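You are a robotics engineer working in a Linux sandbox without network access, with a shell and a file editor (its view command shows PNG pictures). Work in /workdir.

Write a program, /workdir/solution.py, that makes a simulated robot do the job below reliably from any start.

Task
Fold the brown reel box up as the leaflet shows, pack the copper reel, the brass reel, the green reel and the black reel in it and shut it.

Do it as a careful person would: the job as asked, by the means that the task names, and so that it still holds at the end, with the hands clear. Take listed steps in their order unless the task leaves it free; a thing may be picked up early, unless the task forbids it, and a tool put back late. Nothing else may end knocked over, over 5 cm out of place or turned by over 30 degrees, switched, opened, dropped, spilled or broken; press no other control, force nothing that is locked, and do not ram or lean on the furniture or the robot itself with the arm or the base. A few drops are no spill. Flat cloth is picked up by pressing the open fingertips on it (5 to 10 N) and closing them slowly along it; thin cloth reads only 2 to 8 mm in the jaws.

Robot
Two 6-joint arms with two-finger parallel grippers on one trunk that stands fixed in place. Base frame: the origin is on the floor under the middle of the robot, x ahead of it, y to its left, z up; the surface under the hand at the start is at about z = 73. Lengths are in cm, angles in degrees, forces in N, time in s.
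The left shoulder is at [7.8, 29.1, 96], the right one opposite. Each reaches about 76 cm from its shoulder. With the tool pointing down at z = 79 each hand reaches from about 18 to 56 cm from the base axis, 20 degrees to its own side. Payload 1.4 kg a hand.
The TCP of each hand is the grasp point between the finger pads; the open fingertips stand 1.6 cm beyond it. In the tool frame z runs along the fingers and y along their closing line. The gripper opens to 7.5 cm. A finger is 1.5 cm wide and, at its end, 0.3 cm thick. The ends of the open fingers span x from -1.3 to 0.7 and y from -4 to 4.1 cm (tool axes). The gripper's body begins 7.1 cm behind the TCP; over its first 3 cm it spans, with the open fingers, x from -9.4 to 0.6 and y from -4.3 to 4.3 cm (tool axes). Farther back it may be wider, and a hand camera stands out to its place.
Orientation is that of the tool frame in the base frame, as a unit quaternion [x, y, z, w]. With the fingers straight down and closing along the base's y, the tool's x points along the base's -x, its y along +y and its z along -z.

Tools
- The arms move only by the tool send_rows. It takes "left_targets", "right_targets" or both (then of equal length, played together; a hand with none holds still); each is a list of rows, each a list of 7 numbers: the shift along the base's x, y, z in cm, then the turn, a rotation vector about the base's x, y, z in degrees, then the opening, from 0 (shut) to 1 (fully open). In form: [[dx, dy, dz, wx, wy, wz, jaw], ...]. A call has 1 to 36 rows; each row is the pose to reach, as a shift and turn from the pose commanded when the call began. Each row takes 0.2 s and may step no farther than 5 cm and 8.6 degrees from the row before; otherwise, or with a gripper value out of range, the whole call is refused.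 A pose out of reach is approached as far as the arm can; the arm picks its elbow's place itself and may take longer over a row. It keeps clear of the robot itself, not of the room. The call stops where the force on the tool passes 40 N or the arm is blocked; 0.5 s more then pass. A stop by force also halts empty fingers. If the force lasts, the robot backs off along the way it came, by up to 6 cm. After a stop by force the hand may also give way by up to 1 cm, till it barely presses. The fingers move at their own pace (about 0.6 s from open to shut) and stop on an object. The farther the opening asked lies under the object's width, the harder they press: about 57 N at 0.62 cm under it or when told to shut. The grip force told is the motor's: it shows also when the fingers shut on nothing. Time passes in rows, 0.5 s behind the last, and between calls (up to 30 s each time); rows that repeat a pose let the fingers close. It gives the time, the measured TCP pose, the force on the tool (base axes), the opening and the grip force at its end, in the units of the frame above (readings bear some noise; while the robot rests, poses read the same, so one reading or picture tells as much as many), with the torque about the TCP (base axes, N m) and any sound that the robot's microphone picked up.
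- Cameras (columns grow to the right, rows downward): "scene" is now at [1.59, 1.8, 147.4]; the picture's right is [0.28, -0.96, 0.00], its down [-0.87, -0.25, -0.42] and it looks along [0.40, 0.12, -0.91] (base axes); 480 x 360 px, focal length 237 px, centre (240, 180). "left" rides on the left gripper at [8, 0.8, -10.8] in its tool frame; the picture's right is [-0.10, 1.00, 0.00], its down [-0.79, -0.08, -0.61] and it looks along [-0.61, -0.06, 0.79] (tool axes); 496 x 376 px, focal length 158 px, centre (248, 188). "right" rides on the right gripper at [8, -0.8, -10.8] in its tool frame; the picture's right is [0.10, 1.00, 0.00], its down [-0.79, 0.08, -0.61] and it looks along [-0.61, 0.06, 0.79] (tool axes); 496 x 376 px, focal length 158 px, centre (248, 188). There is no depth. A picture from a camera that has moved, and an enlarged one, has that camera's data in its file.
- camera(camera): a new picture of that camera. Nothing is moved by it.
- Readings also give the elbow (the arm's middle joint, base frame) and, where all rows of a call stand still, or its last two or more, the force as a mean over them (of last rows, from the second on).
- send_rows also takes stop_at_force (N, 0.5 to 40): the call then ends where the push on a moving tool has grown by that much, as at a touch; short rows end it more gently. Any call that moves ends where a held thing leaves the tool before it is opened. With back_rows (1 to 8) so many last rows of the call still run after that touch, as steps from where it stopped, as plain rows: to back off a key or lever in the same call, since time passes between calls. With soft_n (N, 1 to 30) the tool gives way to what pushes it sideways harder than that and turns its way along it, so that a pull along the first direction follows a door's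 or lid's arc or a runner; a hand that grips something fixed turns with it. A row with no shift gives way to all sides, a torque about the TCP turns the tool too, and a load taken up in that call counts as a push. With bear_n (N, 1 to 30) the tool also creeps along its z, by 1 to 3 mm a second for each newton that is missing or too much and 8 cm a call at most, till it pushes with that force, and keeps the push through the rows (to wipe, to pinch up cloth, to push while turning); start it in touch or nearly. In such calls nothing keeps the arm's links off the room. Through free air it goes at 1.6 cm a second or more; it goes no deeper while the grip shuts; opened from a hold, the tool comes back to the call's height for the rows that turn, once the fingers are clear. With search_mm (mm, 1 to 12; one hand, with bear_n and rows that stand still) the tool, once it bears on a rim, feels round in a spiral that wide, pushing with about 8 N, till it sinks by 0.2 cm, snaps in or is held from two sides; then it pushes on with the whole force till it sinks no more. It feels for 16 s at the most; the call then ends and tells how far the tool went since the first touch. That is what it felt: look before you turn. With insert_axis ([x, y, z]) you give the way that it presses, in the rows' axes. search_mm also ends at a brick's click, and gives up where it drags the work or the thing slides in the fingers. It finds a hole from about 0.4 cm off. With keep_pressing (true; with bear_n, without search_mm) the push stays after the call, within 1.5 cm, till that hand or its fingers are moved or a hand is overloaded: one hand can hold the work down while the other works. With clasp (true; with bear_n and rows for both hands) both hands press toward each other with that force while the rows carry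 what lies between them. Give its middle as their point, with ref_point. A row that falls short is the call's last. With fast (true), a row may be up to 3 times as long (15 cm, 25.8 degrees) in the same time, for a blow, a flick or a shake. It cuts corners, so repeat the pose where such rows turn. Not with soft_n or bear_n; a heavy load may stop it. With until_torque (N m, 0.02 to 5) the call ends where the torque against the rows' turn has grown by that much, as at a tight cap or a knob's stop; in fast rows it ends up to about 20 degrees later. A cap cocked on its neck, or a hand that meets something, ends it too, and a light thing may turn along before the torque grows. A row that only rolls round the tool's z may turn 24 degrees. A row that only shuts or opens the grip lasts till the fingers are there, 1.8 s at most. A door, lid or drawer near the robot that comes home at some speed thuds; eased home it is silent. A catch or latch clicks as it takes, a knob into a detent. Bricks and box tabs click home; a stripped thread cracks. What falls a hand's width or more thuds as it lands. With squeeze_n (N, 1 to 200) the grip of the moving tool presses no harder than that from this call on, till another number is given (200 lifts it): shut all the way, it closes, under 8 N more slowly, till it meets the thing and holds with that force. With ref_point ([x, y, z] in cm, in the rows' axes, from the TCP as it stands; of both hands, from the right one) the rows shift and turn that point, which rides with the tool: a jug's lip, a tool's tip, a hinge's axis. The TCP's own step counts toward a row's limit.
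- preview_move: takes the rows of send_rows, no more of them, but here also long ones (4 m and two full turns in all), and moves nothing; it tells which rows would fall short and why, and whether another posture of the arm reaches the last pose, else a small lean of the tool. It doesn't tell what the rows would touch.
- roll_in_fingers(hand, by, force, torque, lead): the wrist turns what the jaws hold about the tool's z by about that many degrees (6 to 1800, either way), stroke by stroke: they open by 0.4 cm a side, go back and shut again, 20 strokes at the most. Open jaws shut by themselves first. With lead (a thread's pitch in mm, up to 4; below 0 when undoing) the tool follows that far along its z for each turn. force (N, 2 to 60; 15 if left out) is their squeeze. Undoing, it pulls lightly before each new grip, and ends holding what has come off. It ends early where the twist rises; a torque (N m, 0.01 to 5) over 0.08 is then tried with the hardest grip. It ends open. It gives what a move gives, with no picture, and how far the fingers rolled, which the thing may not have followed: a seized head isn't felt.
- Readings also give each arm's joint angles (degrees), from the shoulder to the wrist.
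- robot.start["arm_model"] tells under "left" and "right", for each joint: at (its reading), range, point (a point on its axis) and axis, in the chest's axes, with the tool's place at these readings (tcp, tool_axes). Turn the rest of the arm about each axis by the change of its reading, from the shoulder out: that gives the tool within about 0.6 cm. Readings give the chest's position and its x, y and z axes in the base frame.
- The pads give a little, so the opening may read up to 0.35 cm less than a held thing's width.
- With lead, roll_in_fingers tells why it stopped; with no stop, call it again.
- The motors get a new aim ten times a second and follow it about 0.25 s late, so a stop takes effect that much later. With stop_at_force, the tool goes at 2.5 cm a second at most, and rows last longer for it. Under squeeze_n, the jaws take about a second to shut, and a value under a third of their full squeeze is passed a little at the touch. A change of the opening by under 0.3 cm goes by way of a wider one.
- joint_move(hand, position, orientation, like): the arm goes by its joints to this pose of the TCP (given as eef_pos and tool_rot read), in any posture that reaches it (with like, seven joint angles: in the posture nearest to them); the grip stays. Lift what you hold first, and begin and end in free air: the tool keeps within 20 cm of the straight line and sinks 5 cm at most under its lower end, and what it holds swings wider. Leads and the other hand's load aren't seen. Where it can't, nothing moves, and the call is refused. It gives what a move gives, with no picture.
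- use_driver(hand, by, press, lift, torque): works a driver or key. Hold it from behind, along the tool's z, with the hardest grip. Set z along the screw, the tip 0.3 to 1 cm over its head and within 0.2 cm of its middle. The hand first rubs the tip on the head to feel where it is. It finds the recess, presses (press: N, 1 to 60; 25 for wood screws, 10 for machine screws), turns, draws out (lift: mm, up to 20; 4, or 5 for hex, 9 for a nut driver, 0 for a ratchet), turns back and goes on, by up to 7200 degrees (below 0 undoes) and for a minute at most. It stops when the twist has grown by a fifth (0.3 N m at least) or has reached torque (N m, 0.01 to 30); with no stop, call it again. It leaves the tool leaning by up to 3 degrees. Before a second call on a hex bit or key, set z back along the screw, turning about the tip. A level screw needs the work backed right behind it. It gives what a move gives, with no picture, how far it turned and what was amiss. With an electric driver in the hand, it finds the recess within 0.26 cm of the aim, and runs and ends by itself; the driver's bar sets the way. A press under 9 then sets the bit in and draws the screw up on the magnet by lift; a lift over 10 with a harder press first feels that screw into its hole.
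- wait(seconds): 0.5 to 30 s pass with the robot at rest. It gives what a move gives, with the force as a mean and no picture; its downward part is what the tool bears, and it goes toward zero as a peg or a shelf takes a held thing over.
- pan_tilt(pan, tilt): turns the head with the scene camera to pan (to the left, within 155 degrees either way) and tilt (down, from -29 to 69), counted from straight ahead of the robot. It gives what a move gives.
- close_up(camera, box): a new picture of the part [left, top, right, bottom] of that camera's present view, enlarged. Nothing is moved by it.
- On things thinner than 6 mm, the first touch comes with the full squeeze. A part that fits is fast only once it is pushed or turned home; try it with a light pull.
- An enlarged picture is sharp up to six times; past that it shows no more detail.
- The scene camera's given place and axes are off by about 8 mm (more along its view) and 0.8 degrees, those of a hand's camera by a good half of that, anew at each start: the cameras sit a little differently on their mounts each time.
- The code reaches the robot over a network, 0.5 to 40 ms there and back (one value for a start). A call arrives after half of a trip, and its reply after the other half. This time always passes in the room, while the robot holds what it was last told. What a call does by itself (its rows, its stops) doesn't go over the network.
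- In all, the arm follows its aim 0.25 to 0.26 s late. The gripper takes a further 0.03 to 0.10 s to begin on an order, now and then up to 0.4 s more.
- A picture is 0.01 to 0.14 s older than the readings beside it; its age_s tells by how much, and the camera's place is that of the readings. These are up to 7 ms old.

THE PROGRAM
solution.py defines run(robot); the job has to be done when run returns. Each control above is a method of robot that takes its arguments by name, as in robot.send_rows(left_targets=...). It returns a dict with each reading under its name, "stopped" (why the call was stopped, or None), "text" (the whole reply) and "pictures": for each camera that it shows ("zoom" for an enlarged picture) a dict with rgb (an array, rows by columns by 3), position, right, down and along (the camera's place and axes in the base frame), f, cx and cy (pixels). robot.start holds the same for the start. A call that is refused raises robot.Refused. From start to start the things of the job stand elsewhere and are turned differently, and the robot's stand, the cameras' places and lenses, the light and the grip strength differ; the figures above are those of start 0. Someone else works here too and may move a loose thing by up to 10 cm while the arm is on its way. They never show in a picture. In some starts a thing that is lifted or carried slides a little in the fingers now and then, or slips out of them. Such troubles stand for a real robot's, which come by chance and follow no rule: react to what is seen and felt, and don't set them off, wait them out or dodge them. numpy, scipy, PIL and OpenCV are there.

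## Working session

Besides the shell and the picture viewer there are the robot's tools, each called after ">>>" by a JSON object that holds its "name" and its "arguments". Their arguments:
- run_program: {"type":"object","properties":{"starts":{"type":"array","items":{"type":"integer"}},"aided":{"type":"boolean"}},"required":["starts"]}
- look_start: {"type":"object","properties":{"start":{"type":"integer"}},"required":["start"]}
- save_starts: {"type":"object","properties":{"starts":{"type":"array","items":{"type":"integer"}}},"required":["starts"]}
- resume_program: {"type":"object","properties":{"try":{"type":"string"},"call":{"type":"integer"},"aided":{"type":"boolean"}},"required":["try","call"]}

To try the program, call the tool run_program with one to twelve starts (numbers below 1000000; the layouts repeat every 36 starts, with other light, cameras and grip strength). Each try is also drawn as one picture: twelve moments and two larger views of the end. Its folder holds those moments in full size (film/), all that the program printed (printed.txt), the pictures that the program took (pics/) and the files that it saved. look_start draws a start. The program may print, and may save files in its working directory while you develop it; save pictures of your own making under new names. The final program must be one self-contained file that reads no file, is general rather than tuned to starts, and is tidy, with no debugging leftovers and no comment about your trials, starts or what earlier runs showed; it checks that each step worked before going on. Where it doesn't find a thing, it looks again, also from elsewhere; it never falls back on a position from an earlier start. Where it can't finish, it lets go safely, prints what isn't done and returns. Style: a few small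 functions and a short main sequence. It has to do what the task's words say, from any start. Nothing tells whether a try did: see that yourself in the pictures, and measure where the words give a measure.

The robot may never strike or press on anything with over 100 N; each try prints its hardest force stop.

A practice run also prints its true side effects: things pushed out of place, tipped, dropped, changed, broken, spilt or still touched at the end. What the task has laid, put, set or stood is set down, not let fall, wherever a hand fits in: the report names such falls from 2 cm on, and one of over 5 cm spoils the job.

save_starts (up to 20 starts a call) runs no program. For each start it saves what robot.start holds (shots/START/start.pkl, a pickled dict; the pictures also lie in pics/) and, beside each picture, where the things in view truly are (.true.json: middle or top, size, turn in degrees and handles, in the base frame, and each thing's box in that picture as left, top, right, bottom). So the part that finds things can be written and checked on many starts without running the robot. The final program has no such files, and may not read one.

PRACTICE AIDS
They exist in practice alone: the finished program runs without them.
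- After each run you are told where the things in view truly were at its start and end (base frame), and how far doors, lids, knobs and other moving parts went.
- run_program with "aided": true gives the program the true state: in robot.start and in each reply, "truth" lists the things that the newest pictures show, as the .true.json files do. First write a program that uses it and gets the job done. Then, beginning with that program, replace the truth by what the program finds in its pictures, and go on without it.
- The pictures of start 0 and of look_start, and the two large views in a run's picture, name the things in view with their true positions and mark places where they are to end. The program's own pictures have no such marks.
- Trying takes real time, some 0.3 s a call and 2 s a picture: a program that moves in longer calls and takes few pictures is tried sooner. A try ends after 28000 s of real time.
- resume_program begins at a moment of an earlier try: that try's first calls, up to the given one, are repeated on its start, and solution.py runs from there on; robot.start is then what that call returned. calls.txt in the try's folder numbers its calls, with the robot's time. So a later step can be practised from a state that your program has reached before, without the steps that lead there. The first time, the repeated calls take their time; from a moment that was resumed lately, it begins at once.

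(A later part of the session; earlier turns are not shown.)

```bash
cd /workdir; ls; ls src loc tools dev; wc -l src/*
```

```text
dev
exp
loc
mc.py
pics
runs
shots
sim.py
solution.py
src
start0
tools
dev:
all.py
harness.py
lid.py

loc:
design.py
full.py
m1.py
m2.py
m3.py
one.py
q.py
r0.py
r1.py
r2.py
reach.py
s1.py
t1.py
t2.py
t3.py
t4.py
try.py
u1.py
u2.py
u3.py
v0.py
v1.py
v2.py
v3.py
v4.py
v5.py
v6.py
v7.py
v8.py
v9.py

src:
10_core.py
20_blank.py
30_eyes.py
40_place.py
50_fold.py
60_main.py

tools:
cal.py
cal2.py
ed.py
fitk.py
forces.py
geom.py
last.sh
mk.py
mk2.py
mont.py
overview.py
rect.py
top.py
  340 src/10_core.py
   49 src/20_blank.py
  270 src/30_eyes.py
  148 src/40_place.py
  299 src/50_fold.py
   35 src/60_main.py
 1141 total
```

```bash
cd /workdir; cat src/10_core.py src/20_blank.py
```

```text
"""Folds the reel box from its flat blank, packs the four reels and shuts the lid.

Lengths are in cm, angles in degrees, forces in N. The box frame lies on the table under the middle
of the box's floor: u points to the lid, v to the left, z up. A hand is LEFT (+1) or RIGHT (-1).
"""
from contextlib import suppress
from functools import partial

import cv2
import numpy as np
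from scipy.ndimage import map_coordinates
from scipy.spatial import ConvexHull
from scipy.spatial.transform import Rotation

LEFT, RIGHT = 1, -1
HANDS = {LEFT: "left", RIGHT: "right"}
TABLE = 73.0


class Missed(Exception):
    """A step did not work."""


def require(condition, trouble):
    if not condition:
        raise Missed(trouble)


# ---------------------------------------------------------------- geometry

def sin(angle):
    return np.sin(np.radians(angle))


def cos(angle):
    return np.cos(np.radians(angle))


def turn(x=0.0, y=0.0, z=0.0):
    return cv2.Rodrigues(np.radians([x, y, z], dtype=float))[0]


def rotvec(matrix):
    return Rotation.from_matrix(matrix).as_rotvec(degrees=True)


def tool(yaw=0.0, ahead=0.0, left=0.0):
    """The tool pointing down, turned by yaw, its top leaning ahead and to the left."""
    return turn(-left, ahead) @ turn(z=yaw) @ np.diag([-1.0, 1.0, -1.0])


class Frame:
    """A place and a turn in the robot's base frame."""

    def __init__(self, origin, axes=np.eye(3)):
        self.origin, self.axes = np.array(origin, float), axes

    def __matmul__(self, inner):
        return Frame(self.point(inner.origin), self.axes @ inner.axes)

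    def inverse(self):
        return Frame(self.local([0, 0, 0]), self.axes.T)

    def point(self, local):
        return self.origin + np.asarray(local, float) @ self.axes.T

    def local(self, point):
        return (np.asarray(point, float) - self.origin) @ self.axes

    def hinged(self, pivot, rotation):
        return Frame(self.point(pivot - rotation @ pivot), self.axes @ rotation)

    def key(self, tip, axes=tool(), gap=0.0, finger=0, push=(0, 0, 0), pace=4.5):
        """A waypoint for the tip of one finger (+1 or -1 along the tool's y, 0 for between both).

        push is the force that it exerts there, pace the way per row that leads there.
        """
        axes = self.axes @ axes
        top = -axes[:, 2]
        lean = top[:2] * np.degrees(np.arccos(min(top[2], 1.0))) / max(np.hypot(*top[:2]), 1e-9)
        closing = turn(lean[1], -lean[0]) @ axes[:, 1]
        yaw = np.degrees(np.arctan2(-closing[0], closing[1]))
        return np.r_[self.point(tip), yaw, lean, gap, finger, self.axes @ push, pace]


def on_table(x, y, angle=0.0):
    return Frame([x, y, TABLE], turn(z=angle))


def heading(frame):
    return np.degrees(np.arctan2(frame.axes[1, 0], frame.axes[0, 0]))


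def distance(shapes, points):
    """How far points, flat or in space, lie outside of all the convex shapes; below 0 inside one."""
    faces = (ConvexHull(np.asarray(shape)[:, :points.shape[-1]]).equations for shape in shapes)
    return np.min([(points @ face[:, :-1].T + face[:, -1]).max(-1) for face in faces], axis=0)


def block(xs, ys, zs):
    return [(x, y, z) for x in xs for y in ys for z in zs]


WORLD = on_table(0, 0)
TIP, TURN, GAP, FINGER, PUSH, PACE = slice(0, 3), slice(3, 6), 6, 7, slice(8, 11), 11


# ---------------------------------------------------------------- the arms

JOINTS = [0, 1, 3, 4, 5, 6]
STIFFNESS = np.array([80, 80, 80, 10, 10, 10.0])              # N m per radian
FRICTION_LAG = np.radians([0.36, 0.8, 0.56, 0.4, 0.72, 0.4])
SAG = np.radians([0, 0.4, 2.9, 7, 4, 0])                      # per metre of the hand's lever
HAND_CENTRE = np.array([-4.0, 0.0, -11.0])
FINGER_SHAPE = np.array(block((-0.8, 0.5), (0, 0.2), [1.6]) + block((-9.4, 0.5), (0, 2.8), [-5.5]))
HAND_PARTS = [block((-9.4, 0.7), (-6.5, 6.5), (-5.5, -9)), block((-8.5, -0.5), (-4, 4), (-9, -24)),
              block((7, 10), (-2, 2), (-9.8, -12.8)) + [(-1, 0, -11)]]
PLATE = np.array(block((-15, 15.7), (-46, 46), (TABLE, 86.5)))  # the robot's own mounting plate


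class Arm:
    """One soft arm: its kinematics, and the command that brings it to a waypoint."""

    def __init__(self, name, start):
        model, chest = start["arm_model"][name], np.array(start["chest position"])
        self.name = name
        self.zero = np.radians(model["at"])[JOINTS]
        self.limits = np.radians(model["range"])[JOINTS].T
        self.points = np.array(model["point"])[JOINTS] + chest
        self.axes = np.array(model["axis"])[JOINTS]
        self.tcp = Frame(model["tcp"] + chest, turn(*rotvec(np.array(model["tool_axes"]).T)))
        self.home = self.inverse(Frame([42, self.points[0, 1], 80], tool()), self.joints(start))
        self.calibrate(np.zeros(6), np.zeros(3))
        self.restart(start, start[name + "_gripper_width"])

    def joints(self, reading):
        return np.radians(reading[self.name + "_joint angles"])[JOINTS]

    def restart(self, reading, gap):
        """Takes the measured pose as the commanded one."""
        self.command = Frame(reading[self.name + "_eef_pos"],
                             Rotation.from_quat(reading[self.name + "_tool_rot"]).as_matrix())
        self.q, self.drag = self.joints(reading), np.zeros(6)
        true = self.true_pose(self.q)
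        self.key = Frame(true.point([-0.15, 0, 1.6])).key([0, 0, 0], true.axes, gap)

    def chain(self, q):
        """The tool's frame, and the axis and place of each joint."""
        link, axes, points = Frame([0, 0, 0]), [], []
        for axis, point, angle in zip(self.axes, self.points, np.degrees(q - self.zero)):
            axes.append(link.axes @ axis)
            points.append(link.point(point))
            link = link.hinged(point, turn(*axis * angle))
        return link @ self.tcp, axes, points

    def forward(self, q):
        """The tool's frame and its Jacobian (metres)."""
        pose, axes, points = self.chain(q)
        return pose, np.vstack([np.cross(axes, pose.origin - points).T / 100, np.transpose(axes)])

    def inverse(self, goal, q):
        for _ in range(30):
            pose, jacobian = self.forward(q)
            miss = np.r_[(goal.origin - pose.origin) / 100, np.radians(rotvec(goal.axes @ pose.axes.T))]
            if abs(miss).max() < 1e-4:
                break
            step = np.linalg.solve(jacobian.T @ jacobian + 1e-5 * np.eye(6), jacobian.T @ miss)
            q = np.clip(q + step * min(1, 0.4 / abs(step).max()), *self.limits)
            q[2] = max(q[2], 0.3)
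        return q

    def error(self, q):
        """How far the joints truly stand from their readings."""
        pose, jacobian = self.forward(q)
        weight = np.r_[0, 0, -1, np.cross(pose.axes @ HAND_CENTRE, [0, 0, -1]) / 100]
        return self.offsets + SAG * (jacobian.T @ weight)

    def calibrate(self, offsets, shift):
        """Sets the joints' offsets; in front of the shoulder the tool lies only by the shift from its reading."""
        self.offsets = np.radians(offsets)
        self.shift = shift + self.chain(self.home)[0].origin - self.chain(self.home + self.error(self.home))[0].origin

    def true_pose(self, q):
        return Frame(self.shift) @ self.chain(q + self.error(q))[0]

    def solids(self, reading):
        """Convex shapes round the fingers, the hand and the forearm."""
        q, gap = self.joints(reading), reading[self.name + "_gripper_width"]
        pose, points = self.true_pose(q), self.chain(q)[2] + self.shift
        fingers, cube = [(FINGER_SHAPE + [0, gap / 2, 0]) * [1, side, 1] for side in (1, -1)], block(*[(-4.5, 4.5)] * 3)
        return [*map(pose.point, fingers + HAND_PARTS), *(np.r_[points[n] + cube, points[n + 1] + cube] for n in (2, 3))]

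    def aim(self, key):
        """The command under which the fingertip reaches the waypoint and pushes as asked."""
        axes = tool(*key[TURN])
        lever = axes @ [-0.15, key[FINGER] * key[GAP] / 2, 1.6]
        q = self.inverse(Frame(key[TIP] - lever - self.shift, axes), self.q)
        self.drag = np.clip(self.drag + (q - self.q) / np.radians(0.4), -1, 1)
        self.q = q
        torque = self.forward(q)[1].T @ np.r_[key[PUSH], np.cross(lever, key[PUSH]) / 100]
        q = q - self.error(q) + torque / STIFFNESS + FRICTION_LAG * self.drag
        return self.forward(np.clip(q, self.limits[0] + 0.02, self.limits[1] - 0.02))[0]

    def reaches(self, pose):
        q = self.inverse(pose, self.inverse(blend(self.chain(self.home)[0], pose, 0.5), self.home))
        spare = min(*(q - self.limits[0]), *(self.limits[1] - q), q[2] - 0.4)
        return np.linalg.norm(self.chain(q)[0].origin - pose.origin) < 0.1 and spare > 0.12

    def rows(self, steps):
        """The commanded poses and openings as rows for the robot."""
        begin, self.command = self.command, steps[-1][0]
        return [np.r_[pose.origin - begin.origin, rotvec(pose.axes @ begin.axes.T), np.clip(gap / 7.5, 0, 1)].tolist()
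                for pose, gap in steps]


def rows_between(a, b):
    """How many rows the way from one waypoint to the next takes."""
    way = np.linalg.norm(b[TIP] - a[TIP]) + abs(b[FINGER] * b[GAP] - a[FINGER] * a[GAP]) / 4
    swing = np.linalg.norm(rotvec(tool(*b[TURN]) @ tool(*a[TURN]).T))
    load = np.linalg.norm(b[PUSH] - a[PUSH])
    return int(np.ceil(max(way / b[PACE], max(swing, abs(b[3] - a[3])) / min(7.5, 4 * b[PACE]), load / 6, 1) - 1e-6))


def pieces(a, b):
    """Into how many rows a step of the command has to be cut."""
    return int(max(np.linalg.norm(b.origin - a.origin) / 4.9, np.linalg.norm(rotvec(b.axes @ a.axes.T)) / 8.5)) + 1


def blend(a, b, share):
    return Frame(a.origin + (b.origin - a.origin) * share, turn(*rotvec(b.axes @ a.axes.T) * share) @ a.axes)


def parked(hand, aside=30):
    return WORLD.key([29, aside * hand, 18], gap=7.5)


class Hands:
    """Moves both arms through waypoints."""

    def __init__(self, robot):
        self.robot, self.reading = robot, robot.start
        self.arms = {hand: Arm(name, robot.start) for hand, name in HANDS.items()}

    def width(self, hand):
        return self.reading[HANDS[hand] + "_gripper_width"]

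    def holds(self, hand, thickness):
        return thickness * 0.8 - 0.15 < self.width(hand) < thickness + 0.3

    def tip(self, hand):
        """Where the fingertip of the hand's last waypoint has got to."""
        arm = self.arms[hand]
        return arm.true_pose(arm.joints(self.reading)).point([-0.15, arm.key[FINGER] * self.width(hand) / 2, 1.6])

    def commands(self, paths):
        """Row by row, the commanded pose and opening of each hand."""
        arms = {hand: self.arms[hand] for hand in paths}
        last = {hand: arm.command for hand, arm in arms.items()}
        for index in range(max(map(len, paths.values()))):
            goals = {hand: path[min(index, len(path) - 1)] for hand, path in paths.items()}
            count = max(rows_between(arms[hand].key, goals[hand]) for hand in arms)
            for share in np.arange(1, count + 1) / count:
                keys = {hand: arm.key + (goals[hand] - arm.key) * share for hand, arm in arms.items()}
                aims = {hand: arm.aim(keys[hand]) for hand, arm in arms.items()}
                cuts = max(pieces(last[hand], aims[hand]) for hand in arms)
                for cut in range(1, cuts + 1):
                    yield {hand: (blend(last[hand], aims[hand], cut / cuts), keys[hand][GAP]) for hand in arms}
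                last = aims
            for hand, arm in arms.items():
                arm.key = goals[hand]

    def move_both(self, paths, **options):
        """Plays the waypoints of one or both hands together."""
        steps = list(self.commands(paths))
        for first in range(0, len(steps), 36):
            part = steps[first:first + 36]
            targets = {HANDS[hand] + "_targets": self.arms[hand].rows([step[hand] for step in part]) for hand in paths}
            try:
                self.reading = self.robot.send_rows(**targets, **options)
                trouble = self.reading["stopped"]
            except self.robot.Refused as refusal:
                trouble = str(refusal)
            if trouble:
                for hand in HANDS:
                    self.settle(hand)
                raise Missed(trouble)
            for hand in paths if "out of reach" in self.reading["text"] else ():
                if not self.anchor(hand):
                    self.settle(hand)

    def move(self, hand, *path, **options):
        return self.move_both({hand: path}, **options)

    def anchor(self, hand):
        """Sets the commanded pose anew, as stops and releases shift it unseen. Tells whether that worked."""
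        arm = self.arms[hand]
        try:
            self.reading = self.robot.joint_move(
                hand=arm.name, position=arm.command.origin.tolist(), like=self.reading[arm.name + "_joint angles"],
                orientation=Rotation.from_matrix(arm.command.axes).as_quat().tolist())
        except self.robot.Refused:
            return False
        return True

    def settle(self, hand):
        """Lets the hand rest where it has got to."""
        arm = self.arms[hand]
        arm.restart(self.reading, self.width(hand) * (self.reading[arm.name + "_finger_force"] < 3))
        self.anchor(hand)

    def wait(self, seconds):
        self.reading = self.robot.wait(seconds=seconds)

    def eased(self, hand, gap=None, back=0.0, rise=0.0):
        """The hand's last waypoint without its push, drawn back along the fingers and raised."""
        key = self.arms[hand].key.copy()
        key[TIP] += np.array([0, 0, rise]) - back * tool(*key[TURN])[:, 2]
        key[PUSH], key[PACE] = 0, 3
        key[GAP] = key[GAP] if gap is None else gap
        return key

    def let_go(self, hand, gap, back):
        """Opens the jaws and draws the hand back along its fingers."""
        self.move(hand, self.eased(hand), *[self.eased(hand, gap)] * 2, self.eased(hand, gap, back), squeeze_n=200)
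        self.anchor(hand)

    def withdraw(self, aside=30):
        """Both hands let go, back out and go to their sides."""
        for hand, arm in self.arms.items():
            if arm.key[GAP] < self.width(hand) - 0.08:
                self.let_go(hand, self.width(hand) + 2, 6)
        low = {hand: np.clip(TABLE + 17 - arm.key[2], 0, 9) for hand, arm in self.arms.items()}
        self.move_both({hand: [self.eased(hand), self.eased(hand, back=low[hand] / 2), self.eased(hand, back=low[hand] / 2, rise=low[hand] / 2),
                               parked(hand, aside)] for hand in HANDS}, squeeze_n=200)

    def retreat(self):
        """Withdraws, even if the way out is stopped at first."""
        for _ in range(3):
            with suppress(Missed):
                return self.withdraw()


# ---------------------------------------------------------------- the blank

CARD, DOUBLE_WALL = 0.3, 0.9
SIDE, EAR, WALL = 9.15, 6.32, 5.1
FRONT, TOP, INNER, FRONT_EDGE = -6.67, -11.78, -12.45, -17.3
BACK, LID, FLAP, FLAP_EDGE, WING = 6.64, 11.76, 24.05, 28.45, 8.7
MIDDLE = Frame([(FRONT_EDGE + FLAP_EDGE) / 2, 0, 0])


def strip(near, far, half, far_half=None):
    return [(near, -half), (near, half), (far, far_half or half), (far, -(far_half or half))]


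def make_panels():
    """Each panel's parent, a point on its crease, the crease's axis and its outline in the flat blank."""
    panels = {"floor": (None, (BACK, 0), (0, 1), strip(FRONT, BACK, SIDE)),
              "front": ("floor", (FRONT, 0), (0, 1), strip(FRONT, TOP, 9.2)),
              "top": ("front", (TOP, 0), (0, 1), strip(TOP, INNER, 8.8)),
              "inner": ("top", (INNER, 0), (0, 1), strip(INNER, FRONT_EDGE, 8.8, 8.5)),
              "back": ("floor", (BACK, 0), (0, -1), strip(BACK, LID, SIDE)),
              "lid": ("back", (LID, 0), (0, -1), strip(LID, FLAP, WING)),
              "flap": ("lid", (FLAP, 0), (0, -1), strip(FLAP, FLAP_EDGE, 8.2, 7))}
    side = np.array([(-EAR, SIDE), (EAR, SIDE), (EAR, SIDE + WALL), (-EAR, SIDE + WALL)])
    ear = np.array([(EAR, 9.5), (EAR, 14), (10.3, 14), (12.25, 12.97), (12.25, 9.5)])
    wing = np.array([(23.5, WING), (12.45, WING), (12.65, 9.6), (13.15, 10.3), (13.95, 11.05), (15.5, 12.1),
                     (17.3, 12.97), (21.8, 12.97)])
    for hand in HANDS:
        panels["side", hand] = ("floor", (0, SIDE * hand), (hand, 0), side * [1, hand])
        panels["wing", hand] = ("lid", (LID, WING * hand), (hand, 0), wing * [1, hand])
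        for end in (-1, 1):
            panels["ear", hand, end] = (("side", hand), (EAR * end, 0), (0, -end), ear * [end, hand])
    return panels


PANELS = make_panels()


def panel_frame(box, name, folds):
    """The frame that carries the flat blank's coordinates along with a panel."""
    parent, pivot, axis, _ = PANELS[name]
    base = panel_frame(box, parent, folds) if parent else box
    return base.hinged(np.r_[pivot, CARD / 2], turn(*np.multiply(axis, folds.get(name, 0))))


def box_solids(box, folds):
    return [panel_frame(box, name, folds).point([(*corner, z) for corner in outline for z in (0, CARD)])
            for name, (*_, outline) in PANELS.items()]
```

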